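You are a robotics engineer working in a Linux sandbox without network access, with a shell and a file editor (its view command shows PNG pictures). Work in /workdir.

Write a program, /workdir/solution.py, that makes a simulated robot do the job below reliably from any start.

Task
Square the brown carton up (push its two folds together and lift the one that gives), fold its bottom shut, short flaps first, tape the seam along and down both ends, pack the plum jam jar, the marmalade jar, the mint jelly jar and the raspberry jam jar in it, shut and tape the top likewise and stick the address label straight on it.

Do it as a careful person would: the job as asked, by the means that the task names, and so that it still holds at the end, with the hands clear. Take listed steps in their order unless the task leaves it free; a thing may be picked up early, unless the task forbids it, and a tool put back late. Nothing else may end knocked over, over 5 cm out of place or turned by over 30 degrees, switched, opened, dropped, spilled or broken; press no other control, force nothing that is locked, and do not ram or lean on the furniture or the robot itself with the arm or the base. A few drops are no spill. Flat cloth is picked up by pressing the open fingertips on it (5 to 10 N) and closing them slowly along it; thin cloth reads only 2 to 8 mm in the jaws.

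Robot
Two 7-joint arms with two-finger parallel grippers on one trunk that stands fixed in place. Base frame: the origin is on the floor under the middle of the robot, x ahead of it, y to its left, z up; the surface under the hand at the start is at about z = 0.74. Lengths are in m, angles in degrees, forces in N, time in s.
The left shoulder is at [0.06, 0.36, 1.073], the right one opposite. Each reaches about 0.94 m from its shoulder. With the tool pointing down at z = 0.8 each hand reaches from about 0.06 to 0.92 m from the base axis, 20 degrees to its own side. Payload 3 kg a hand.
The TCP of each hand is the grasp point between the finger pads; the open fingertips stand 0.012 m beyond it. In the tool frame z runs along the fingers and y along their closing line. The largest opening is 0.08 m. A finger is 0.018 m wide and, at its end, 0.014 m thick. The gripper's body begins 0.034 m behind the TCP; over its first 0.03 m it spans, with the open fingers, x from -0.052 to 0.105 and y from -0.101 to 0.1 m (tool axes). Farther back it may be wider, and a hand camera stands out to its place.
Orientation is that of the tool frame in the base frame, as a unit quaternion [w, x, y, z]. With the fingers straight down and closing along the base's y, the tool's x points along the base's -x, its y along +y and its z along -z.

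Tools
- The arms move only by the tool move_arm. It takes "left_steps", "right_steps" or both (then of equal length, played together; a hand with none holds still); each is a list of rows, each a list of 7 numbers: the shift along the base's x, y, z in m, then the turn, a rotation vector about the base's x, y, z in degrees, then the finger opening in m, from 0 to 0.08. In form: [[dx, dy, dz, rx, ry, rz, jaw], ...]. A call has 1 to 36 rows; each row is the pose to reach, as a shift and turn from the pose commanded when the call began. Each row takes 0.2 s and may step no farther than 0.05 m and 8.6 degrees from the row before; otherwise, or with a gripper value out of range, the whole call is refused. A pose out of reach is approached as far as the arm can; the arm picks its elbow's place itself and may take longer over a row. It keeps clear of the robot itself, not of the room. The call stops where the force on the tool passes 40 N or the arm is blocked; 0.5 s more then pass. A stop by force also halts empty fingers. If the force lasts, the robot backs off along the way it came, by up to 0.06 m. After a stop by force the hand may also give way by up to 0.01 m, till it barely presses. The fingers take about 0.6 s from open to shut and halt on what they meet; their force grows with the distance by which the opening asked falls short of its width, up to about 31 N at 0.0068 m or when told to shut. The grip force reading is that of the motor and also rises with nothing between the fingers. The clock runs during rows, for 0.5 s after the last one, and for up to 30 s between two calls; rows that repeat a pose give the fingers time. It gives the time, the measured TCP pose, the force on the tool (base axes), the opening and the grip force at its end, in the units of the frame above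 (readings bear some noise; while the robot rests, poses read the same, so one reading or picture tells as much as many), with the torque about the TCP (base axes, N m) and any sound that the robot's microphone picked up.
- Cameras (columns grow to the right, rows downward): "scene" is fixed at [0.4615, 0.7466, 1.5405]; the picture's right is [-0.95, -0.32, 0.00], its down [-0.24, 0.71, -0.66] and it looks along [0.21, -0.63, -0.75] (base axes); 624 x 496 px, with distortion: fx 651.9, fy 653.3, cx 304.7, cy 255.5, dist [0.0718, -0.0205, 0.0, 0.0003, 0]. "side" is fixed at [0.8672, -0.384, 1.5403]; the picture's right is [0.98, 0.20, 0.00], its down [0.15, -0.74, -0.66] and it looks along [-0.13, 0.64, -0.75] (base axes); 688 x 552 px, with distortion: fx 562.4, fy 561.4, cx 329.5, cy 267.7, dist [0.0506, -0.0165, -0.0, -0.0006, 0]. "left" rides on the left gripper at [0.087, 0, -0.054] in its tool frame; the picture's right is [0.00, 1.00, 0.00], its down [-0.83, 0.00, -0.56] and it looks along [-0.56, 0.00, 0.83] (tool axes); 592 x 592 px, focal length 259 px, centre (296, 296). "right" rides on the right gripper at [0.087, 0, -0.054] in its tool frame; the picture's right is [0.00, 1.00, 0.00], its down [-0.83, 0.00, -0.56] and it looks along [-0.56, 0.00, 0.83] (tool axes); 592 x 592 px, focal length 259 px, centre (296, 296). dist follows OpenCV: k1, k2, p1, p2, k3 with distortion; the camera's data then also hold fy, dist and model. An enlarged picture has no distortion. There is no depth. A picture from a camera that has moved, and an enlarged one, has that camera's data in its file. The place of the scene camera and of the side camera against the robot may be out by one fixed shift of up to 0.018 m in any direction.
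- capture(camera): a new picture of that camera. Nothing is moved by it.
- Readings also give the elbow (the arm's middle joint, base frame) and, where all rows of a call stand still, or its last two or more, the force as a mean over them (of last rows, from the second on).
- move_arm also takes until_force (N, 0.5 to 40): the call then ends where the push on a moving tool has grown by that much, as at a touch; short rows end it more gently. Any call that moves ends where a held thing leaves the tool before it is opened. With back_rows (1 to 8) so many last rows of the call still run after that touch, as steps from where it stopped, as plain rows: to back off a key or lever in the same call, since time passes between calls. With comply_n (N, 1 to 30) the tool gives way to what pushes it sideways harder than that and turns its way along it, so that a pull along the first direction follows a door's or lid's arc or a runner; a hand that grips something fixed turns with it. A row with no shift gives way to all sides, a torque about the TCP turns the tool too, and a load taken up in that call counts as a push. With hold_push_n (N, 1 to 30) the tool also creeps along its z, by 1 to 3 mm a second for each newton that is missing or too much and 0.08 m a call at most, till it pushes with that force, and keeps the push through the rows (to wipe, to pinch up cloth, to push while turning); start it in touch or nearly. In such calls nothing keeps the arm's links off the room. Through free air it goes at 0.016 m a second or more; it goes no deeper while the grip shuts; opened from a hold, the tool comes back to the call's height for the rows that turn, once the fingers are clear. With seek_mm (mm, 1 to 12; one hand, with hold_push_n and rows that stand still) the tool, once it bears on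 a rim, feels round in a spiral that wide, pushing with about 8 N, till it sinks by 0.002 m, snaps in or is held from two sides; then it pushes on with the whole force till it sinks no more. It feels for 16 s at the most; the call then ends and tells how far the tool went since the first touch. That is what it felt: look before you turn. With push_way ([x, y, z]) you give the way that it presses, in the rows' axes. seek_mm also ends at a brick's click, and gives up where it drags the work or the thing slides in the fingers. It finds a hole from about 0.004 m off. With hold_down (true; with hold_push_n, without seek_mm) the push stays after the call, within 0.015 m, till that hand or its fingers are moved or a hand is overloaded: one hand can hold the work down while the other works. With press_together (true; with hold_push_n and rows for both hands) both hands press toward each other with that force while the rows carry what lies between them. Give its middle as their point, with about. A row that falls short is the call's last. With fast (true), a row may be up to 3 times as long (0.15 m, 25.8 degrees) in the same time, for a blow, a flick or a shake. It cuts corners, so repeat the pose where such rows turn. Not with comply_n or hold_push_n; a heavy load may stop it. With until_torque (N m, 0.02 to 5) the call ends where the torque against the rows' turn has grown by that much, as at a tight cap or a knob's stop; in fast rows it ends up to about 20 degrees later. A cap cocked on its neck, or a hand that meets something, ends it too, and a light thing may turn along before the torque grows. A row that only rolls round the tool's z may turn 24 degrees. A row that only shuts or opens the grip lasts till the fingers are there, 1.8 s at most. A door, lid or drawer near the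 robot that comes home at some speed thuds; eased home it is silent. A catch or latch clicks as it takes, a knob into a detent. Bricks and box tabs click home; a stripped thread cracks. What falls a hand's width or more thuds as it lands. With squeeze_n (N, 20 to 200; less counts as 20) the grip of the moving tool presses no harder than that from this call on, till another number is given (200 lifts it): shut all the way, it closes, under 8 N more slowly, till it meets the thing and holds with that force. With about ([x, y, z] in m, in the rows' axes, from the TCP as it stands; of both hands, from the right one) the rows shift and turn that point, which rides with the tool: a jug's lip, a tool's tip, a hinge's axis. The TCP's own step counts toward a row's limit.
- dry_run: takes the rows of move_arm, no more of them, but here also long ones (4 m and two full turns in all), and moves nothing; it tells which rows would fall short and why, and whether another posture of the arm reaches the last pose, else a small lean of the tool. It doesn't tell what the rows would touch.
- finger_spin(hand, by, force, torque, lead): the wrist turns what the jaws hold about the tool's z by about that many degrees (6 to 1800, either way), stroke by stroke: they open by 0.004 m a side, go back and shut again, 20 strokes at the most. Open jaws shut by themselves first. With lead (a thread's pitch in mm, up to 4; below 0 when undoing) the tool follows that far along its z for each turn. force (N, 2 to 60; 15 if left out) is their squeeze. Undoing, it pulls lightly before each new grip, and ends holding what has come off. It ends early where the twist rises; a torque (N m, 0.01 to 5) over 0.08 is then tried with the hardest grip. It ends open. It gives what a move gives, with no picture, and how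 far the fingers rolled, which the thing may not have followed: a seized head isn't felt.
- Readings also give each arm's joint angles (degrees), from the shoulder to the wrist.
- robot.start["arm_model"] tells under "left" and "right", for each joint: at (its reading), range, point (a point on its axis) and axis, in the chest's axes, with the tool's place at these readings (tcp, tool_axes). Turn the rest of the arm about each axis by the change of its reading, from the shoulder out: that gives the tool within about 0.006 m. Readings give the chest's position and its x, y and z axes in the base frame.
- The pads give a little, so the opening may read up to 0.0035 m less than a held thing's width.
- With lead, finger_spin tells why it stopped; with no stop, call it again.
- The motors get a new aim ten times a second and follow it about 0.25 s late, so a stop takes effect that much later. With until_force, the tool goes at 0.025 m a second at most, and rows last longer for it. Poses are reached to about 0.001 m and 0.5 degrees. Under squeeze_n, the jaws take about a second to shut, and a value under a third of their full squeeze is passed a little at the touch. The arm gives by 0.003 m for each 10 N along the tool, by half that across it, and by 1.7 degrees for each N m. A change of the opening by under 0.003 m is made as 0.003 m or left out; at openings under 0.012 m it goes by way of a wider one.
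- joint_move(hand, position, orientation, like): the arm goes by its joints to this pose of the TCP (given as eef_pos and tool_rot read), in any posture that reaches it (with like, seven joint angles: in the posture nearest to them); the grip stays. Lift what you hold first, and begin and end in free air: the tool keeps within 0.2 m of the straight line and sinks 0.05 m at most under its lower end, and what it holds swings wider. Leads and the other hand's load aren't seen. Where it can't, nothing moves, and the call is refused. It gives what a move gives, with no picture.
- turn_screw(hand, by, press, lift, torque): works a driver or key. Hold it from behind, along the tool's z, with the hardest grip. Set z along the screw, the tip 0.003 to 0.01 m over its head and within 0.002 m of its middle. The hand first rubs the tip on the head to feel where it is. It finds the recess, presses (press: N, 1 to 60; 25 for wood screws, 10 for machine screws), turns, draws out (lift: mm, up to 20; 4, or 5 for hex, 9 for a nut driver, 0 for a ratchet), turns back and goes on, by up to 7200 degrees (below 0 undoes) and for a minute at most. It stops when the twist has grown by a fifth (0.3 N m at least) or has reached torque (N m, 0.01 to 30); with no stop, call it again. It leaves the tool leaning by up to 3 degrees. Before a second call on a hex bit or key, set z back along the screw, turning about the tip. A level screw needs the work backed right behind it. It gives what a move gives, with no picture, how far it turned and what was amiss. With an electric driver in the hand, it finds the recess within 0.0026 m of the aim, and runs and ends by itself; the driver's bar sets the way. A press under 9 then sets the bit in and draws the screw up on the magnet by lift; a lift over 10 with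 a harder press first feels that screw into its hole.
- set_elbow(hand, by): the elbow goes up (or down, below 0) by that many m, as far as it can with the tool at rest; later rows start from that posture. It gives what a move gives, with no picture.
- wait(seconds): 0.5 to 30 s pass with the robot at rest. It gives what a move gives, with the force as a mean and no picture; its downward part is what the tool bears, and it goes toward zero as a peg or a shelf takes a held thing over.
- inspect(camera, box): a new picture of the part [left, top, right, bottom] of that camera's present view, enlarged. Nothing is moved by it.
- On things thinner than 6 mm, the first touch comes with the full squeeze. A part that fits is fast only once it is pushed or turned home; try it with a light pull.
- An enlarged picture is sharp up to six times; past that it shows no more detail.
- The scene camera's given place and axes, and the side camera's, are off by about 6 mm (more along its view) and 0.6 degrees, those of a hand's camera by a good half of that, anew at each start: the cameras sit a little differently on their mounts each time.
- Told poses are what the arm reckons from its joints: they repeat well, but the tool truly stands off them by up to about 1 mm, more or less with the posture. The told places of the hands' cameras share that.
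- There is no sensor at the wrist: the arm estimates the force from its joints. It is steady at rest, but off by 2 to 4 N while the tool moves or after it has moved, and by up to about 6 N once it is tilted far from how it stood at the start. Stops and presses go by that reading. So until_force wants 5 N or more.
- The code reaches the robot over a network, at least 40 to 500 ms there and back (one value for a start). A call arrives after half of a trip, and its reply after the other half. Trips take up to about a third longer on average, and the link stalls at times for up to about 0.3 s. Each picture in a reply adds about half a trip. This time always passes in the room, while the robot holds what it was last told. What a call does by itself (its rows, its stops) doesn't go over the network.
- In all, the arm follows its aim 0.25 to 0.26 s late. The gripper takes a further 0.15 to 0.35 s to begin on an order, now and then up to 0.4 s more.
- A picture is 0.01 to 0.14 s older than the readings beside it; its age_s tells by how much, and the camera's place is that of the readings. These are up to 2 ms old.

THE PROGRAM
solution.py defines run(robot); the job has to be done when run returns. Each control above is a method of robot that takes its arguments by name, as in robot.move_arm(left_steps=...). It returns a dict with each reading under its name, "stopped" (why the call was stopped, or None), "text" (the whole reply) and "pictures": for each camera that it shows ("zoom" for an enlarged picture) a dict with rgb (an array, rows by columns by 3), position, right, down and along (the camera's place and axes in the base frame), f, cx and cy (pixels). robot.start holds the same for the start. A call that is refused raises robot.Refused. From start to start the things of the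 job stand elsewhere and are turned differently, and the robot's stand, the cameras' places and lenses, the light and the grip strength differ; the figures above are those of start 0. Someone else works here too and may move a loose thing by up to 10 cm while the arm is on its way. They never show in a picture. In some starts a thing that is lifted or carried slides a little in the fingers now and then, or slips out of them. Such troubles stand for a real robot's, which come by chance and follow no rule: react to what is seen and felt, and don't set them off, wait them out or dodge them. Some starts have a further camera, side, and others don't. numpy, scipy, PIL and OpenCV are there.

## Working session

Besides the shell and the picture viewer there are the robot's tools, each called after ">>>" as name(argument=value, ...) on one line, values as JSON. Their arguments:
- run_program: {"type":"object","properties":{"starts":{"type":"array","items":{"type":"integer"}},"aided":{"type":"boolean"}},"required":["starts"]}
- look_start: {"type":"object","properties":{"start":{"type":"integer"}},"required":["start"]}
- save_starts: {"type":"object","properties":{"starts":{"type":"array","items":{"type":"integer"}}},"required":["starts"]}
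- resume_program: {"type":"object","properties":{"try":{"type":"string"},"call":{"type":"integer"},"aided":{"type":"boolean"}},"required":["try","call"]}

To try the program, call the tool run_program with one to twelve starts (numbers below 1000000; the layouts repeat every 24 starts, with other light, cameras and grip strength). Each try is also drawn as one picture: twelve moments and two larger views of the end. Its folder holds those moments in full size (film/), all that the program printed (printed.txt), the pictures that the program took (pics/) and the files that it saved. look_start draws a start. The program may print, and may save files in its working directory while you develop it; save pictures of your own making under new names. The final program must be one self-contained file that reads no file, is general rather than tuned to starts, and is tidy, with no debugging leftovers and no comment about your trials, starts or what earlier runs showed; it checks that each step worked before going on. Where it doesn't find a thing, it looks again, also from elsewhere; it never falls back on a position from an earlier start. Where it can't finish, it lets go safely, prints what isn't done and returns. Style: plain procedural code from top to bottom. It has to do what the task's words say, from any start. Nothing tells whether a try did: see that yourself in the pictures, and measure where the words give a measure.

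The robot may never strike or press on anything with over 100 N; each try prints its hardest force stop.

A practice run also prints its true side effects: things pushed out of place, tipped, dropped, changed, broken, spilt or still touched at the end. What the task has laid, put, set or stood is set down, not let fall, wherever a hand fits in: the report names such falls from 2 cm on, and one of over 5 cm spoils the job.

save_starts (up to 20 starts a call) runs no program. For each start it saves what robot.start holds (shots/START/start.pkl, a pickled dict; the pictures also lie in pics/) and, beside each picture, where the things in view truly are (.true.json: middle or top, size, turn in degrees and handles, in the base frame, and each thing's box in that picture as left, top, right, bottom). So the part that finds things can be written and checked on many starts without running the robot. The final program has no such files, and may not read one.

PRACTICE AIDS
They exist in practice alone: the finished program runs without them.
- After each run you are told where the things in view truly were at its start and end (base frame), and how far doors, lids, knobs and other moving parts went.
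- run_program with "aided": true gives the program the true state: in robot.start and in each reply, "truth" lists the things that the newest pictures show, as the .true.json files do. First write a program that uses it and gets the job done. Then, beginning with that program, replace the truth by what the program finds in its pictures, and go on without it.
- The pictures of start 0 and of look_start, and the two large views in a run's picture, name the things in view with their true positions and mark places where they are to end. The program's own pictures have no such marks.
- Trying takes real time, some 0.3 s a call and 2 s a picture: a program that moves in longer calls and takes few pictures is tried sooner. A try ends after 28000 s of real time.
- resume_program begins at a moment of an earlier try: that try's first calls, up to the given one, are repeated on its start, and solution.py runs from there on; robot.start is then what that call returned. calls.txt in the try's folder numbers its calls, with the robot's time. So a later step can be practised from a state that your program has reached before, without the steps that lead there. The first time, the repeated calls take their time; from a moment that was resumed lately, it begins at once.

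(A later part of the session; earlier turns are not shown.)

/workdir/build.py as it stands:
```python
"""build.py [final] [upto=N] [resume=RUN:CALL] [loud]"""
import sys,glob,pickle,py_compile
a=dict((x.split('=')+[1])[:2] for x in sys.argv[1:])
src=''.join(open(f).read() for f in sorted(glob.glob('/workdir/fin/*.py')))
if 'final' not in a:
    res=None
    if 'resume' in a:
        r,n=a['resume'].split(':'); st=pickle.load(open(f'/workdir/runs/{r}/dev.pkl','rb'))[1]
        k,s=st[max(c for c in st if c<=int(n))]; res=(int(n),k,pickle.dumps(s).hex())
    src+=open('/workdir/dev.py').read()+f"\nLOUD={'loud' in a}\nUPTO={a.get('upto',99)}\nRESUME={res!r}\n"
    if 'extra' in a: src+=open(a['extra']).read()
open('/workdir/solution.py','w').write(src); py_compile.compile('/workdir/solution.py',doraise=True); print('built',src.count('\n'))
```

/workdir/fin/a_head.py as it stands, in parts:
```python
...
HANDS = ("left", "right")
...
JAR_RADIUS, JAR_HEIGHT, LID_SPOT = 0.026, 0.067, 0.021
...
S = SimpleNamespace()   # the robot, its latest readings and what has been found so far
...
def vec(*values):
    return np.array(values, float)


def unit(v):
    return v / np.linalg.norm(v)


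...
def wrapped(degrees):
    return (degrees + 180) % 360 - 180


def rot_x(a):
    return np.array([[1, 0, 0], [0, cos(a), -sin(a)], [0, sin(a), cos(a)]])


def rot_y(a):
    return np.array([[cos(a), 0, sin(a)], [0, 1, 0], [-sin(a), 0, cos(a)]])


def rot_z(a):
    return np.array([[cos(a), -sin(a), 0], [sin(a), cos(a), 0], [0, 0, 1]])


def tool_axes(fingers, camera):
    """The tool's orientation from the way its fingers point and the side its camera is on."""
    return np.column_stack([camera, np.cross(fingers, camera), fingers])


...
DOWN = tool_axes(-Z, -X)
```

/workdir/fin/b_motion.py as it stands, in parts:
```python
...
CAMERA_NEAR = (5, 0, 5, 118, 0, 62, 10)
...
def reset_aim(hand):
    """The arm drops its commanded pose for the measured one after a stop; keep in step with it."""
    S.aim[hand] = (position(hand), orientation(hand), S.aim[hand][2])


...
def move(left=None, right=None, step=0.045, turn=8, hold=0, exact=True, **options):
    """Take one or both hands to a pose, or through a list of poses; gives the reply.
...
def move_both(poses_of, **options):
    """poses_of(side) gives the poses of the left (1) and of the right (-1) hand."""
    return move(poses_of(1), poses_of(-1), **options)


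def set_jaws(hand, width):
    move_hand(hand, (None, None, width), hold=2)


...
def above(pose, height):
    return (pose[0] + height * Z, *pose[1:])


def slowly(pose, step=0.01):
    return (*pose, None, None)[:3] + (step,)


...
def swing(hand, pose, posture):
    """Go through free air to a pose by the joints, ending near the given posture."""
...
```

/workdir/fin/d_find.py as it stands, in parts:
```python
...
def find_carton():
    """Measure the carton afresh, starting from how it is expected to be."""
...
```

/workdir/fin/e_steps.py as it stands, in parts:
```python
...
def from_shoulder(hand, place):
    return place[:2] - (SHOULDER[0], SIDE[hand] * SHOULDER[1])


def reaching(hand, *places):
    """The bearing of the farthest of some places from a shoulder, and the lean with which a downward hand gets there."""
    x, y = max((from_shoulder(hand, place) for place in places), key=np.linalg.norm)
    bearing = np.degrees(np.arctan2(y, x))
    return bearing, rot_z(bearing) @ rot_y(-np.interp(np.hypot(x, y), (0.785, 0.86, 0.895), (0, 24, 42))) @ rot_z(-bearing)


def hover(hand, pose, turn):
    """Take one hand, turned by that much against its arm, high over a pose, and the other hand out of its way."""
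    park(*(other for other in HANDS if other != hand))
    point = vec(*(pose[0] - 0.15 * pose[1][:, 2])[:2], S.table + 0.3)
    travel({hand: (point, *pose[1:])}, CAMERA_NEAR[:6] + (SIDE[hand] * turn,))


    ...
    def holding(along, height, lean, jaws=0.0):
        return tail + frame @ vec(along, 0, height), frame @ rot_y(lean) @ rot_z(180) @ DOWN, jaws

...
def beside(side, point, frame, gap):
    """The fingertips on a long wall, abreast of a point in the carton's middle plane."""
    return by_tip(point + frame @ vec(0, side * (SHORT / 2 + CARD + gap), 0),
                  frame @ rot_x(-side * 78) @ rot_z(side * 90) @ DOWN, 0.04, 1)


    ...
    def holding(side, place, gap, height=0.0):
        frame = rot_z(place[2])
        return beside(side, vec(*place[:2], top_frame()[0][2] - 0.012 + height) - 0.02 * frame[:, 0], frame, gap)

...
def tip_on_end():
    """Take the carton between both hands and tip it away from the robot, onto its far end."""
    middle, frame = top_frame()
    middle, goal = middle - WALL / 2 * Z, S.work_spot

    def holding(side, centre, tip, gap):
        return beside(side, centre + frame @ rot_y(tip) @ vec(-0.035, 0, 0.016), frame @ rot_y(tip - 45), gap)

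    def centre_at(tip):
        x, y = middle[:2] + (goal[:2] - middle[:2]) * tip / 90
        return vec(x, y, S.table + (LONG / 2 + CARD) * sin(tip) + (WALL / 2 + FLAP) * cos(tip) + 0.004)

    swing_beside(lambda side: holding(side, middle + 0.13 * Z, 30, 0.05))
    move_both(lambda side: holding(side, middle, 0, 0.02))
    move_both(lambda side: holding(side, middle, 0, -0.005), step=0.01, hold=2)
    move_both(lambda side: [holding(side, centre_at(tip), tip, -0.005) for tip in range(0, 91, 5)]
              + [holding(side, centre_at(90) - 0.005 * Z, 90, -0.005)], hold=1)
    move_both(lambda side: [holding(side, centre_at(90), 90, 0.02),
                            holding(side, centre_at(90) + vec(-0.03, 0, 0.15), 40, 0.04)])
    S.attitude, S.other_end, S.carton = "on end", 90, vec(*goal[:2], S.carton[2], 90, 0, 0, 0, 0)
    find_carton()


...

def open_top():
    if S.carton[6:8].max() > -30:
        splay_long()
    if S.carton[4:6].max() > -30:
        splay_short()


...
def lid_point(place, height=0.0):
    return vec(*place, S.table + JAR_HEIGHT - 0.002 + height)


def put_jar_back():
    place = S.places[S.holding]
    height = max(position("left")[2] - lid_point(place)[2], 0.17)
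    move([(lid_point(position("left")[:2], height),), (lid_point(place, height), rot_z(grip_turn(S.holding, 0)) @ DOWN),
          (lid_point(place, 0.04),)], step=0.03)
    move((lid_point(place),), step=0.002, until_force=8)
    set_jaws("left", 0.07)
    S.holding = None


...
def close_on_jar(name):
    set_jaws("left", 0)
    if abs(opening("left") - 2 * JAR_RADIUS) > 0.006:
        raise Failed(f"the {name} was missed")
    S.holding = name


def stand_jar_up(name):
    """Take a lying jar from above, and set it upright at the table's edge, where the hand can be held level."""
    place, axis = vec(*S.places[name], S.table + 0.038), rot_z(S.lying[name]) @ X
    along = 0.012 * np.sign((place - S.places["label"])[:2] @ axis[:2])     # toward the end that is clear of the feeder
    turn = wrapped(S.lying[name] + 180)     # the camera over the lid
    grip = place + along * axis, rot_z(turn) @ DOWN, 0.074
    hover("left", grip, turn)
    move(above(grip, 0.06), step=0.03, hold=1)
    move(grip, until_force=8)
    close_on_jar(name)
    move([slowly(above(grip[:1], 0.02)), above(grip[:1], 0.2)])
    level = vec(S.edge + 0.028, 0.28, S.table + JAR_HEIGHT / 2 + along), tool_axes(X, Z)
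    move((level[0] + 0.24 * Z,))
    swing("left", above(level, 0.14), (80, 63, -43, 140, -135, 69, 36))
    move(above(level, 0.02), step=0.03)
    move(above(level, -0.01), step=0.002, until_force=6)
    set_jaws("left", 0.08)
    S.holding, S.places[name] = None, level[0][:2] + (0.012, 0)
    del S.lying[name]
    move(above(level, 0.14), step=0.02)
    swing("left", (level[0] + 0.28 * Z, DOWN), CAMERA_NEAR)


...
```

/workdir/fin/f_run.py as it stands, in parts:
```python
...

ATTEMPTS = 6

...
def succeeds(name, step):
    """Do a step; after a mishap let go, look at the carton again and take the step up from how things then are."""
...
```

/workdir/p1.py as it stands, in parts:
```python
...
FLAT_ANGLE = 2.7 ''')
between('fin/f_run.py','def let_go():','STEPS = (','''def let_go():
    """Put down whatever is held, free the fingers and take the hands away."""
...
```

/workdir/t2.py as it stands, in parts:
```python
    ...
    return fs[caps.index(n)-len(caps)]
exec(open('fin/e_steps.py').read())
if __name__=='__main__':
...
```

View /workdir/v/a.png

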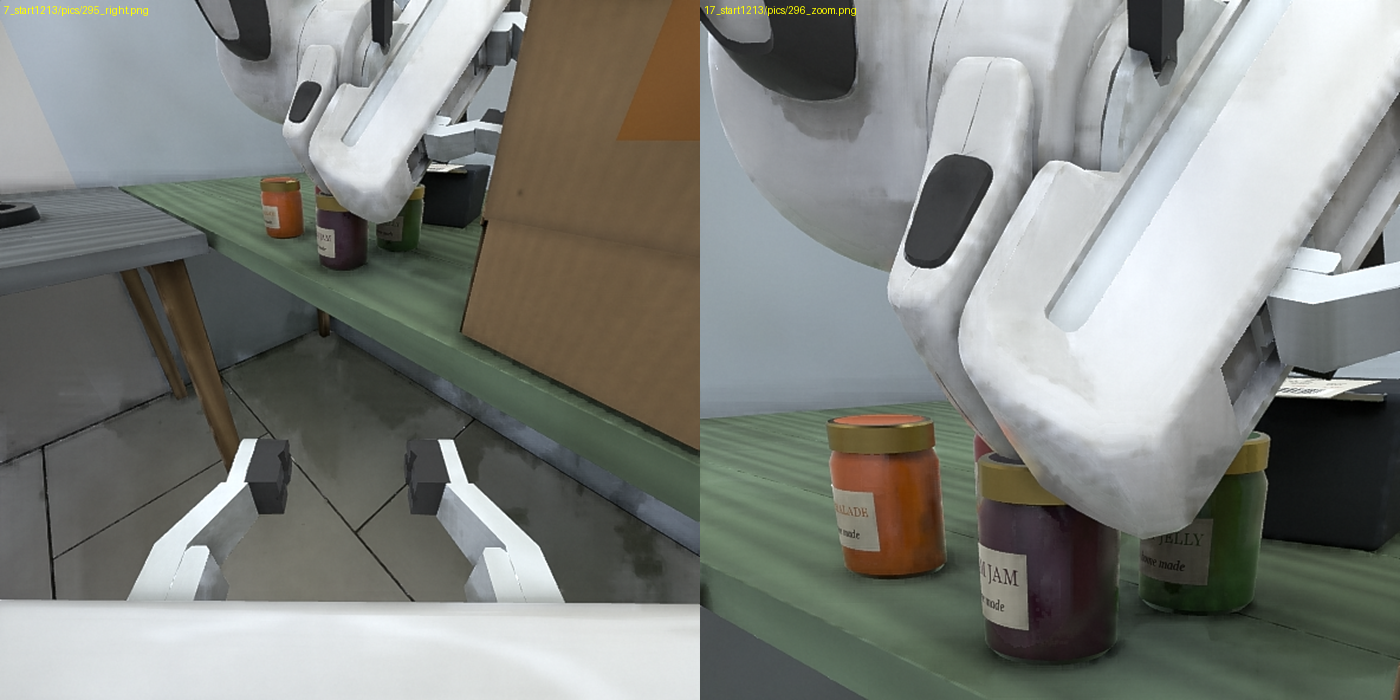

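```bash
cd /workdir && cat runs/114_start1213/printed.txt | cut -c1-400; echo; cat runs/114_start1201/printed.txt | cut -c1-300; sed -n 392,412p runs/114_start1213/calls.txt; grep -n "def see_lying_jar" -A42 fin/d_find.py; grep -n "def overviews" -A22 fin/d_find.py; cat dev.py
```

```text
Trouble while taping the bottom: stopped in row 8 (right hand): the held thing left the tool; the commanded pose is now the measured one.
Trouble while turning the carton over: stopped in row 4 (left hand): the force on the tool passed its limit at 40 N (the readings are from after the stop); the commanded pose is now the measured one.
Trouble while packing the jars: stopped in row 6 (left hand): the held thing left the tool; the commanded pose is now the measured one.
Trouble while packing the jars: the left arm cannot change its posture: it found no way there; nothing moved.

Trouble while packing the jars: the raspberry jam jar was missed.
Trouble while packing the jars: stopped in row 6 (left hand): the held thing left the tool; the commanded pose is now the measured one.
Trouble while packing the jars: the left hand cannot reach its pose.
Trouble while packing the jars: the left hand cannot reach its pose.
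Trouble while packing the jars: the left hand cannot reach its pose.
Trouble while packing the jars: the left hand cannot reach its pose.
Not done: packing the jars, folding the top shut, taping the top, sticking the label on
392 1008.7 s move_arm
393 1012.1 s move_arm
394 1014.1 s move_arm
395 1016.4 s move_arm
396 1018.6 s move_arm
397 1025.2 s move_arm
398 1030.4 s move_arm
399 1032.2 s move_arm
400 1033.8 s move_arm
401 1035.4 s move_arm
402 1037.2 s move_arm
403 1038.8 s move_arm
404 1040.6 s move_arm
405 1042.6 s move_arm
406 1045.6 s joint_move
407 1049.3 s move_arm
408 1049.8 s capture
409 1050.7 s capture
410 1052.5 s move_arm
411 1056.2 s move_arm
412 1056.7 s capture
42:def see_lying_jar(views, name):
43-    """The middle of a jar that lies on its side, and the way that its lid faces."""
44-    glass, height = name + "'s glass", 1.5 * JAR_RADIUS
45-    place, score = search(views, [(rectangle(-0.032, 0.018, -0.022, 0.022), height, glass, False),
46-                                  (rectangle(-0.028, 0.016, -0.018, 0.018), height, (glass, "paper"), False),
47-                                  (rectangle(0.023, 0.032, -0.018, 0.018), height, "gold", False)],
48-                          range(-180, 180, 10), (S.edge + 0.1, 0.3, 0.37))
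49-    if score < 0.15:
50-        return None
51-    return fit_region(views, lying_jar_pieces, place, [0.002, 0.002, 4], (glass, "paper", "gold"))[0]
52-
53-
54-def see_gun(views):
55-    """The middle of the tape gun's roll, and the gun's turn."""
56-    handle = rectangle(*HANDLE_ENDS, *HANDLE_SIDES)
57-    place, score = search(views, [(circle(HUB_RADIUS - 0.004), ROLL_TOP, "red", False),
58-                                  (circle(ROLL_RADIUS - 0.008), ROLL_TOP, "roll", True),
59-                                  (handle, HANDLE_TOP, "red", False)], range(-90, 91, 3))
60-    if score < 0.3:
61-        return None
62-    bar = np.vstack([raised(handle, height) for height in (HANDLE_TOP, HANDLE_TOP - 0.028)] * 3)
63-    return fit_placed(views, np.stack([raised(circle(HUB_RADIUS), ROLL_TOP), bar]), place, 3, "red")
64-
65-
66-def see_fallen_gun(views):
67-    """How the tape gun lies, whichever way up it is, and its place."""
68-    colours, fits = ("red", "roll"), []
69-    for lie in GUN_LIES:
70-        parts = []
71-        for piece, colour in zip(gun_pieces(lie, (0, 0, 0)), (colours, "red")):
72-            plan = cv2.convexHull(np.float32(piece[:, :2]))[:, 0]
73-            parts.append((0.8 * plan + 0.2 * plan.mean(axis=0), piece[:, 2].mean() - S.table + 0.015, colour, False))
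74-        place, score = search(views, parts, range(-180, 180, 6), depth=1.16)
75-        if score > 0.15:
76-            fits.append(place)
77-    fits = [(lie, *fit_region(views, lambda values: gun_pieces(lie, values), place, [0.016, 0.016, 8], colours,
78-                              mask=gun_silhouette)) for place in fits for lie in GUN_LIES]
79-    lie, place, gain = max(fits, key=lambda fit: fit[2], default=(None, None, 0))
80-    return (lie, place) if gain > 500 else None
81-
82-
83-def fit_label(views, place, height):
84-    x, y = LABEL_LENGTH / 2, LABEL_WIDTH / 2
7:def overviews(hands=HANDS):
8-    """Pictures of the table from above, taken from another place each time that more are asked for."""
9-    for x, y, z in ((0.04, 0.24, 0.36), (0.12, 0.36, 0.34), (0.0, 0.17, 0.44)):
10-        withdraw(*hands)
11-        travel({hand: (vec(S.edge + x, SIDE[hand] * y, S.table + z), DOWN, 0.08) for hand in hands}, CAMERA_NEAR)
12-        yield [look(hand) for hand in hands]
13-
14-
15-def see_edge(views):
16-    """How far ahead the table begins."""
17-    xs, ys = np.arange(0.35, 0.75, 0.002), np.arange(-0.5, 0.5, 0.01)
18-    grid = np.stack(np.broadcast_arrays(xs[:, None], ys, S.table), axis=-1)
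19-    plan = np.max([sample(likeness(view, "table"), project(view, grid)) for view in views], axis=0).mean(axis=1)
20-    rise = plan[6:] - plan[:-6]
21-    return xs[np.argmax(rise) + 3] if rise.max() > 0.3 else None
22-
23-
24-def see_flat_carton(views):
25-    half = WALL / 2 + FLAP
26-    place, score = search(views, [(rectangle(-half, half, -LONG / 2 - SHORT, LONG / 2), 0.01, "card", False)],
27-                          range(-60, 61, 5))
28-    return vec(*place, FLAT_ANGLE, 0, 0, 0, 0) if score > 0.8 else None
29-


# ======== development layer
import pickle, sys, copy
np.set_printoptions(precision=3, suppress=True, linewidth=160)
D = SimpleNamespace(truth={}, last={}, n=0, views=[], log=open("log.txt", "w"), fits=[], states={}, pics=0, step=0)
def L(*a, loud=False):
    s = f"[{D.n} {S.reading['time_s']:.0f}s] " + " ".join(map(str, a)); D.log.write(s + "\n"); D.log.flush()
    if loud or LOUD: print(s)
class Spy:
    def __init__(s, r): s.r = r; s.Refused = r.Refused; s.start = r.start
    def __getattr__(s, n):
        def f(**k):
            if D.n not in D.states: snapshot(D.step)
            try: r = getattr(s.r, n)(**k)
            except s.r.Refused as e: D.n += 1; L("REFUSED", n, str(e)[:150], loud=True); raise
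            D.n += 1
            if r.get("truth"):
                for t in r["truth"]:
                    o = D.truth.get(t["name"])
                    if o and "centre" in t and "centre" in o and ("jar" in t["name"] or "gun" in t["name"] or t["name"] in("brown carton","address label")) and np.linalg.norm(np.subtract(t["centre"], o["centre"])) > 0.015: L("   moved", t["name"], o["centre"], o.get("yaw"), "->", t["centre"], t.get("yaw"), t.get("tilt"))
                    D.truth[t["name"]] = t
                D.last.update({t["name"]: t for t in r["truth"]})
            if n in ("move_arm", "joint_move"):
                D.last = {t["name"]: t for t in r.get("truth") or []}
                fr = sys._getframe(1)
                while fr.f_code.co_name in ("move", "move_hand", "move_both", "set_jaws", "swing", "travel", "both", "withdraw", "park"): fr = fr.f_back
                extra = [l[:170] for l in r["text"].split("\n") if not l.startswith(("time_s", "left_", "right_", "chest", "left joints", "right joints"))]
                hs = [h for h in HANDS if h + "_steps" in k or k.get("hand") == h]
                L(f"{fr.f_code.co_name}:{fr.f_lineno}", *[f"{h[0]}{np.array(r[h+'_eef_pos'])} F{np.round(r[h+'_force']).astype(int)} w{r[h+'_width']:.4f}" + (f" g{r[h+'_finger_force']:.0f}" if r[h+'_finger_force'] > 5 else "") + (f" q{np.round(r[h+'_joint angles']).astype(int)}" if n == "joint_move" else "") for h in hs], *extra)
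                for l in extra:
                    if "out of reach" in l or ("stopped" in l and "as was asked" not in l): print(f"[{D.n}] {fr.f_code.co_name}:{fr.f_lineno}", l.replace(", approached as far as the arm can", "")[:140])
            return r
        return f
_look, _fit_carton, _calibrate, _feel, _see_gun, _see_jar, _see_label, _fit_label = look, fit_carton, calibrate, feel_table, see_gun, see_jar, see_label, fit_label
def true_carton():
    t = D.last.get("brown carton"); s = ""
    if t:
        c = np.array(t["centre"]); s = f"T{c} y{t['yaw']} t{t['tilt']} "
        i = D.last.get("brown carton inside")
        if i: s += f"in{i['top']} "
    return s + " ".join("".join(w[0] for w in n.split()[2:]) + f"={t['now']:.0f}" for n, t in sorted(D.last.items()) if "now" in t and "carton" in n)
def fit_carton(views, guess):
    v, q = _fit_carton(views, guess)
    D.fits.append(dict(n=D.n, attitude=S.attitude, other=S.other_end, guess=np.array(guess), fit=v.copy(), q=q, truth=dict(D.last), pics=[w.pic for w in views], hands=[w.hand for w in views], mount=dict(S.mount), table=S.table))
    L("FIT", S.attitude, v[:2], v[2:].round(0), round(q, 2), true_carton()); return v, q
def look(hand):
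    v = _look(hand); D.pics += 1; v.pic = D.n; return v
def calibrate(): _calibrate(); L("CAL", S.mount, S.table, S.edge)
def see_gun(v):
    p = _see_gun(v); t = D.truth.get("red tape gun")
    L("GUN", p, t and p is not None and ((rot_z(-t["yaw"]) @ (vec(*p[:2], 0) - t["centre"]))[:2] * 1000).round(1), t and t["yaw"]); return p
_see_fallen = see_fallen_gun
def see_fallen_gun(v):
    p = _see_fallen(v); t = D.truth.get("red tape gun"); L("FALLEN", p, t and (t["centre"], t["yaw"], t["tilt"]), loud=True); return p
def see_jar(v, n, *a):
    p = _see_jar(v, n, *a); t = D.truth.get(n); L("JAR", n, p, t and (t["centre"], t["tilt"])); return p
_lying = see_lying_jar
def see_lying_jar(v, n):
    p = _lying(v, n); t = D.truth.get(n); L('LYING', n, p, t and (t['centre'], t['yaw'], t['tilt']), loud=True); return p
def fit_label(*a):
    p = _fit_label(*a); t = D.truth.get("address label"); L("LABEL", p, t and (t["centre"], t["yaw"] + 90, t["tilt"])); return p
_succeeds, _tape_shows = succeeds, tape_shows
def succeeds(name, step):
    D.step = [n for n, _ in STEPS].index(name); snapshot(D.step); L("=====", name); return _succeeds(name, step)
def tape_shows(view, spots):
    origin, frame = top_frame()
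    points = np.array([[(x, y, z) for y in np.linspace(-0.06, 0.06, 21)] for x, z in spots])
    colours = sample(view.colours, project(view, origin + points @ frame.T)); o = colours[..., 0] - colours[..., 1]
    r = _tape_shows(view, spots); L("TAPE", r, (np.median(o[:, 8:13], axis=1) - np.minimum(o[:, :3].mean(axis=1), o[:, -3:].mean(axis=1))).round(2), "slide", round(S.gun_slide, 4)); return r
def snapshot(name):
    D.states[D.n] = (name, copy.deepcopy({k: v for k, v in vars(S).items() if k not in ("robot", "reading")}))
def run(robot):
    spy = Spy(robot); steps = STEPS
    if RESUME:
        D.n, k, state = RESUME[0], RESUME[1], pickle.loads(bytes.fromhex(RESUME[2]))
        S.strips, S.gun_home, S.gun_slide, S.packed = 0, None, 0.0, []
        S.work_spot, S.gun_astray, S.lying = vec(0.648, 0.04, -7), False, {}
        vars(S).update(state); S.robot = spy; S.reading = robot.start if "left_eef_pos" in robot.start else robot.wait(seconds=0.5); steps = STEPS[k:]
    else: begin(spy)
    def wrap(name, f):
        pass
    steps = [s for s in steps if [n for n, _ in STEPS].index(s[0]) < UPTO]
    try: experiment() if "experiment" in globals() else work(steps)
    finally:
        pickle.dump((D.fits, D.states, S.tint), open("dev.pkl", "wb")); L("END", loud=True)
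def zoom(c, P, half):
    pic = S.robot.capture(camera=c)["pictures"][c]; v = np.array(P) - pic["position"]; z = v @ pic["along"]
    u, w, r = v @ pic["right"] / z * pic["f"] + pic["cx"], v @ pic["down"] / z * pic["f"] + pic["cy"], half / z * pic["f"]
    H, W = pic["rgb"].shape[:2]
    S.robot.inspect(camera=c, box=[int(max(0, u - r)), int(max(0, w - r)), int(min(W, u + r)), int(min(H, w + r))])
```

```bash
cd /workdir && cp -r fin fin_114 && python3 - <<'E'
import re
p='fin/e_steps.py'; s=open(p).read()
old=s[s.index('def stand_jar_up(name):'):s.index('    swing("left", above(level, 0.14), (80')]
new='''def lift_lying_jar(name, point, axes, turn):
    hover("left", (point, axes, 0.074), turn)
    move((point - 0.06 * axes[:, 2],), step=0.03, hold=1)
    move((point,), until_force=8)
    close_on_jar(name)
    move([slowly((point + 0.02 * Z,)), (point + 0.14 * Z,)])


def fetch_jar(name):
    """Lean the hand out to a jar that lies far off, and lay the jar down nearer."""
    place, near = vec(*S.places[name], S.table + 0.036), vec(S.edge + 0.13, 0.36, S.table + 0.036)
    bearing, lean = reaching("left", place)
    turn = wrapped(2 * (S.lying[name] - bearing)) / 2
    fingers, axis = lean @ -Z, rot_z(bearing + turn) @ -X
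    S.places[name] = near[:2]
    lift_lying_jar(name, place, tool_axes(fingers, unit(axis - (axis @ fingers) * fingers)), turn)
    move([(near + 0.14 * Z,), (near + 0.02 * Z,)], step=0.03)
    move((near - 0.01 * Z,), step=0.002, until_force=6)
    set_jaws("left", 0.08)
    S.holding = None


def stand_jar_up(name):
    """Take a lying jar from above, and set it upright at the table's edge, where the hand can be held level."""
    place, axis = vec(*S.places[name], S.table + 0.038), rot_z(S.lying[name]) @ X
    along = 0.012 * np.sign((place - S.places["label"])[:2] @ axis[:2])     # toward the end that is clear of the feeder
    turn = wrapped(S.lying[name] + 180)     # the camera over the lid
    lift_lying_jar(name, place + along * axis, rot_z(turn) @ DOWN, turn)
    level = vec(S.edge + 0.028, 0.28, S.table + JAR_HEIGHT / 2 + along), tool_axes(X, Z)
    move((level[0] + 0.28 * Z,))
    swing("left", (level[0] + 0.28 * Z, DOWN), CAMERA_NEAR)
'''
s=s.replace(old,new)
s=s.replace('''            stand_jar_up(name)
        return''','''            (fetch_jar if np.linalg.norm(from_shoulder("left", place)) > 0.78 else stand_jar_up)(name)
        return''')
s=s.replace('''    open_top()
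    for _ in range(4):''','''    open_top()
    for _ in range(5):''')
s=s.replace('move((lid_point(place),), step=0.002, until_force=8)','move((lid_point(place, -0.035),), step=0.0025, until_force=8)')
s=s.replace('frame @ rot_x(-side * 78) @ rot_z(side * 90) @ DOWN','frame @ rot_x(-side * 74) @ rot_z(side * 90) @ DOWN')
s=s.replace('vec(-0.035, 0, 0.016), frame @ rot_y(tip - 45)','vec(-0.035, 0, 0.02), frame @ rot_y(tip - 45)')
s=s.replace('''    move_both(lambda side: holding(side, middle, 0, 0.02))
''','''    move_both(lambda side: [holding(side, middle + 0.03 * Z, 0, 0.02), slowly(holding(side, middle, 0, 0.015))])
''')
open(p,'w').write(s)
p='fin/f_run.py'; s=open(p).read().replace('ATTEMPTS = 6','ATTEMPTS = 8'); open(p,'w').write(s)
p='fin/d_find.py'; s=open(p).read().replace('(S.edge + 0.1, 0.3, 0.37)','(S.edge + 0.1, 0.33, 0.45)'); open(p,'w').write(s)
E
diff -r fin fin_114 | grep -c '^[<>]'; grep -n "def search" -A36 fin/c_vision.py; python3 build.py
```

```text
48
181:def search(views, parts, turns=(0,), near=None, depth=1.0):
182-    """The place and turn on the table where flat, coloured parts (outline, height, colour, hollow) match best, and how well.
183-
184-    It searches as far ahead as depth. With near, a disc (x, y, radius), only the places in it count.
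185-    """
186-    cell, half = 0.004, 70
187-    xs, ys = np.arange(0.42, depth, cell), np.arange(-0.62, 0.66, cell)
188-    allowed = 1 if near is None else np.hypot(xs[:, None] - near[0], ys - near[1]) < near[2]
189-    maps = []
190-    for _, height, colour, _ in parts:
191-        grid = np.stack(np.broadcast_arrays(xs[:, None], ys, S.table + height), axis=-1)
192-        maps.append(np.max([sample(likeness(view, colour), project(view, grid)) for view in views], axis=0))
193-    best = (0.0, 0.0, 0.0, 0.0)
194-    for turn in turns:
195-        score = allowed
196-        for (shape, _, _, hollow), plan in zip(parts, maps):
197-            kernel = np.zeros((2 * half + 1, 2 * half + 1), np.uint8)
198-            polygon = np.int32(16 * ((shape @ rot_z(turn)[:2, :2].T)[:, ::-1] / cell + half))
199-            if hollow:
200-                cv2.polylines(kernel, [polygon], True, 1, shift=4)
201-            else:
202-                cv2.fillPoly(kernel, [polygon], 1, shift=4)
203-            score = score * cv2.filter2D(plan, -1, kernel / np.float32(kernel.sum()), borderType=cv2.BORDER_CONSTANT)
204-        i, j = np.unravel_index(np.argmax(score), score.shape)
205-        best = max(best, (float(score[i, j]), xs[i], ys[j], turn))
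206-    return vec(*best[1:]), best[0]
207-
208-
209-def circle(radius):
210-    angles = np.arange(0, 360, 15)
211-    return radius * np.column_stack([cos(angles), sin(angles)])
212-
213-
214-def rectangle(x0, x1, y0, y1):
215-    return np.array([[x0, y0], [x1, y0], [x1, y1], [x0, y1]])
216-
217-
built 1934
```

>>> run_program(starts=[1201,1213])

```text
start 1201: the program ran to its end; ended at 1011 s after 414 calls; force stops 0; side effects: none; picture: runs/118_start1201/film.png
truly, at the start (base frame, m): brown carton middle [0.721, 0.101, 0.742], turned -106.0 degrees; plum jam jar middle [0.608, 0.306, 0.773], turned -110.0 degrees; brown carton inside top [0.68, 0.113, 0.813], turned -106.0 degrees; marmalade jar middle [0.595, 0.445, 0.773], turned -72.0 degrees; mint jelly jar middle [0.713, 0.305, 0.773], turned -44.0 degrees; raspberry jam jar middle [0.694, 0.443, 0.773], turned -74.0 degrees; address label middle [0.828, 0.434, 0.815], turned -122.0 degrees; brown carton back bottom flap middle [0.603, -0.011, 0.751], turned to 0.0 degrees (shut 90.0, open 0.0); brown carton right bottom flap middle [0.598, -0.041, 0.744], turned to -0.0 degrees (shut 90.0, open 0.0); brown carton right wall middle [0.675, -0.063, 0.744], turned to 2.0 degrees (shut 90.0, open 0.0); brown carton back wall middle [0.683, -0.033, 0.751], turned to 178.0 degrees (shut 90.0, open 0.0); brown carton front bottom flap middle [0.64, 0.124, 0.742], turned to 0.0 degrees (shut 90.0, open 0.0); brown carton left bottom flap middle [0.652, 0.152, 0.748], turned to 0.0 degrees (shut 90.0, open 0.0)
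truly, at the end (base frame, m): brown carton middle [0.648, 0.112, 0.79], turned -7.0 degrees; plum jam jar middle [0.684, 0.005, 0.781], turned -104.0 degrees; brown carton inside top [0.64, 0.041, 0.748], turned -7.0 degrees; marmalade jar middle [0.591, 0.016, 0.781], turned -68.0 degrees; mint jelly jar middle [0.692, 0.065, 0.781], turned -21.0 degrees; raspberry jam jar middle [0.596, 0.077, 0.781], turned -53.0 degrees; address label middle [0.645, 0.073, 0.84], turned -97.0 degrees; pressing block middle [0.28, 0.64, 0.758], turned 0.0 degrees
truly, parts that move: brown carton back bottom flap turns from 90 (shut) to 0 (open) degrees: 0 at the start, -89.5 to 90.4 on the way, 90 at the end; brown carton right bottom flap turns from 90 (shut) to 0 (open) degrees: -0 at the start, -0.3 to 110.8 on the way, 89.7 at the end; brown carton right wall turns from 90 (shut) to 0 (open) degrees: 2 at the start, 2 to 134.1 on the way, 89.2 at the end; brown carton back wall turns from 90 (shut) to 0 (open) degrees: 178 at the start, 45.9 to 178 on the way, 90.8 at the end; brown carton front bottom flap turns from 90 (shut) to 0 (open) degrees: 0 at the start, -88.2 to 90.4 on the way, 90 at the end; brown carton left bottom flap turns from 90 (shut) to 0 (open) degrees: 0 at the start, 0 to 112 on the way, 89.7 at the end; brown carton left wall turns from 90 (shut) to 0 (open) degrees: 2 at the start, 2 to 134.1 on the way, 89.2 at the end; brown carton right top flap turns from 90 (shut) to 0 (open) degrees: -0 at the start, -99.6 to 99.5 on the way, 89.9 at the end
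[263] lift_jar:1624 stopped in row 5 (left hand): the held thing left the tool; the commanded pose is now the measured one
Trouble while packing the jars: stopped in row 5 (left hand): the held thing left the tool; the commanded pose is now the measured one.
[414 1011s] END

start 1213: the program ran to its end; ended at 1238 s after 465 calls; force stops 0; side effects: none; picture: runs/118_start1213/film.png
truly, at the start (base frame, m): brown carton middle [0.699, 0.12, 0.742], turned -93.0 degrees; plum jam jar middle [0.592, 0.283, 0.773], turned -108.0 degrees; brown carton inside top [0.656, 0.122, 0.813], turned -93.0 degrees; marmalade jar middle [0.61, 0.427, 0.773], turned -96.0 degrees; mint jelly jar middle [0.68, 0.285, 0.773], turned -90.0 degrees; raspberry jam jar middle [0.707, 0.442, 0.773], turned -62.0 degrees; address label middle [0.818, 0.339, 0.815], turned -73.0 degrees; brown carton back bottom flap middle [0.608, -0.016, 0.751], turned to 0.0 degrees (shut 90.0, open 0.0); brown carton right bottom flap middle [0.611, -0.046, 0.744], turned to -0.0 degrees (shut 90.0, open 0.0); brown carton back wall middle [0.692, -0.02, 0.751], turned to 178.0 degrees (shut 90.0, open 0.0); brown carton right wall middle [0.691, -0.05, 0.744], turned to 2.0 degrees (shut 90.0, open 0.0); brown carton back top flap middle [0.776, -0.024, 0.751], turned to 0.0 degrees (shut 90.0, open 0.0); brown carton right top flap middle [0.771, -0.054, 0.744], turned to -0.0 degrees (shut 90.0, open 0.0); brown carton front bottom flap middle [0.615, 0.124, 0.742], turned to 0.0 degrees (shut 90.0, open 0.0); brown carton left bottom flap middle [0.62, 0.154, 0.748], turned to 0.0 degrees (shut 90.0, open 0.0); brown carton left wall middle [0.7, 0.15, 0.748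], turned to 2.0 degrees (shut 90.0, open 0.0)
truly, at the end (base frame, m): brown carton middle [0.645, 0.105, 0.79], turned -8.0 degrees; plum jam jar middle [0.68, -0.004, 0.781], turned -157.0 degrees; brown carton inside top [0.634, 0.035, 0.748], turned -8.0 degrees; marmalade jar middle [0.586, 0.01, 0.781], turned -92.0 degrees; mint jelly jar middle [0.689, 0.056, 0.781], turned -68.0 degrees; raspberry jam jar middle [0.593, 0.072, 0.781], turned -45.0 degrees; address label middle [0.642, 0.068, 0.84], turned -98.0 degrees; pressing block middle [0.28, 0.64, 0.758], turned 0.0 degrees
truly, parts that move: brown carton back bottom flap turns from 90 (shut) to 0 (open) degrees: 0 at the start, -88.8 to 90.3 on the way, 90 at the end; brown carton right bottom flap turns from 90 (shut) to 0 (open) degrees: -0 at the start, -0.4 to 111.5 on the way, 89.7 at the end; brown carton back wall turns from 90 (shut) to 0 (open) degrees: 178 at the start, 46.2 to 178 on the way, 92.7 at the end; brown carton right wall turns from 90 (shut) to 0 (open) degrees: 2 at the start, 2 to 133.8 on the way, 87.3 at the end; brown carton back top flap turns from 90 (shut) to 0 (open) degrees: 0 at the start, -89.7 to 90.3 on the way, 90.2 at the end; brown carton right top flap turns from 90 (shut) to 0 (open) degrees: -0 at the start, -101.6 to 100 on the way, 89.8 at the end; brown carton front bottom flap turns from 90 (shut) to 0 (open) degrees: 0 at the start, -89 to 90.4 on the way, 90 at the end; brown carton left bottom flap turns from 90 (shut) to 0 (open) degrees: 0 at the start, 0 to 112.2 on the way, 89.7 at the end
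[128] tape_far_end:1145 stopped in row 5 (right hand): the held thing left the tool; the commanded pose is now the measured one
Trouble while taping the bottom: stopped in row 5 (right hand): the held thing left the tool; the commanded pose is now the measured one.
[148 385s] FALLEN ('flat', array([  0.822,  -0.304, -20.   ])) None
[465 1238s] END
```

```bash
cd /workdir && tail -2 runs/114_start1201/calls.txt; grep -n "JAR rasp" runs/118_start1201/log.txt | head -3; cat > x3.py <<'E'
def experiment():
    for hand in HANDS: reset_aim(hand)
    S.holding = None
    find_carton()
    L(succeeds("packing the jars", pack), loud=True)
E
```

```text
379 847.1 s move_arm
380 851.6 s move_arm
10:[5 5s] JAR raspberry jam jar [0.697 0.442] None
241:[260 634s] JAR raspberry jam jar [0.694 0.443] None
257:[277 666s] JAR raspberry jam jar [0.677 0.45 ] None
```

```bash
cd /workdir && python3 build.py resume=118_start1201:258 extra=x3.py
```

```text
built 1939
```

>>> resume_program(try="114_start1201", call=380)

```text
start 1201: the program ran to its end; ended at 1000 s after 67 calls; force stops 0; side effects: none; picture: runs/119_start1201/film.png
truly, at the start (base frame, m): brown carton middle [0.721, 0.101, 0.742], turned -106.0 degrees; plum jam jar middle [0.608, 0.306, 0.773], turned -110.0 degrees; brown carton inside top [0.68, 0.113, 0.813], turned -106.0 degrees; marmalade jar middle [0.595, 0.445, 0.773], turned -72.0 degrees; mint jelly jar middle [0.713, 0.305, 0.773], turned -44.0 degrees; raspberry jam jar middle [0.694, 0.443, 0.773], turned -74.0 degrees; address label middle [0.828, 0.434, 0.815], turned -122.0 degrees; brown carton back bottom flap middle [0.603, -0.011, 0.751], turned to 0.0 degrees (shut 90.0, open 0.0); brown carton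 right bottom flap middle [0.598, -0.041, 0.744], turned to -0.0 degrees (shut 90.0, open 0.0); brown carton right wall middle [0.675, -0.063, 0.744], turned to 2.0 degrees (shut 90.0, open 0.0); brown carton back wall middle [0.683, -0.033, 0.751], turned to 178.0 degrees (shut 90.0, open 0.0); brown carton front bottom flap middle [0.64, 0.124, 0.742], turned to 0.0 degrees (shut 90.0, open 0.0); brown carton left bottom flap middle [0.652, 0.152, 0.748], turned to 0.0 degrees (shut 90.0, open 0.0)
truly, at the end (base frame, m): brown carton middle [0.647, 0.106, 0.79], turned -9.0 degrees; plum jam jar middle [0.68, -0.003, 0.781], turned -109.0 degrees; brown carton inside top [0.635, 0.035, 0.748], turned -9.0 degrees; marmalade jar middle [0.585, 0.011, 0.781], turned -69.0 degrees; mint jelly jar middle [0.687, 0.057, 0.781], turned -19.0 degrees; raspberry jam jar middle [0.596, 0.072, 0.781], turned 48.0 degrees; address label middle [0.828, 0.434, 0.815], turned -122.0 degrees; brown carton back top flap middle [0.625, -0.064, 0.86], turned to -51.2 degrees (shut 90.0, open 0.0); brown carton front top flap middle [0.651, 0.134, 0.86], turned to -51.7 degrees (shut 90.0, open 0.0); brown carton left top flap middle [0.509, 0.055, 0.855], turned to -54.6 degrees (shut 90.0, open 0.0); brown carton right top flap middle [0.77, 0.015, 0.852], turned to -60.3 degrees (shut 90.0, open 0.0); brown carton back wall middle [0.63, -0.037, 0.79], turned to 92.7 degrees (shut 90.0, open 0.0); red tape gun middle [0.745, -0.257, 0.769], turned 15.0 degrees; brown carton right wall middle [0.739, 0.018, 0.79], turned to 87.3 degrees (shut 90.0, open 0.0); brown carton left wall middle [0.538, 0.051, 0.79], turned to 87.3 degrees (shut 90.0, open 0.0); brown carton back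 bottom flap middle [0.635, -0.001, 0.742], turned to 90.2 degrees (shut 90.0, open 0.0)
truly, parts that move: brown carton back bottom flap turns from 90 (shut) to 0 (open) degrees: 0 at the start, -88.7 to 90.3 on the way, 90.2 at the end; brown carton right bottom flap turns from 90 (shut) to 0 (open) degrees: -0 at the start, -0.2 to 110.3 on the way, 89.8 at the end; brown carton right wall turns from 90 (shut) to 0 (open) degrees: 2 at the start, 2 to 134.1 on the way, 87.3 at the end; brown carton back wall turns from 90 (shut) to 0 (open) degrees: 178 at the start, 45.9 to 178 on the way, 92.7 at the end; brown carton front bottom flap turns from 90 (shut) to 0 (open) degrees: 0 at the start, -89.4 to 90.4 on the way, 90.2 at the end; brown carton left bottom flap turns from 90 (shut) to 0 (open) degrees: 0 at the start, 0 to 111.8 on the way, 89.8 at the end; brown carton left wall turns from 90 (shut) to 0 (open) degrees: 2 at the start, 2 to 134.1 on the way, 87.3 at the end; brown carton right top flap turns from 90 (shut) to 0 (open) degrees: -0 at the start, -103.1 to -0 on the way, -60.3 at the end
[274 878s] LYING raspberry jam jar [  0.868   0.589 -42.   ] None
[293 920s] LYING raspberry jam jar [  0.672   0.36  -40.   ] None
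[325 999s] True
[325 999s] END
```

```bash
cd /workdir && python3 build.py
```

```text
built 1934
```

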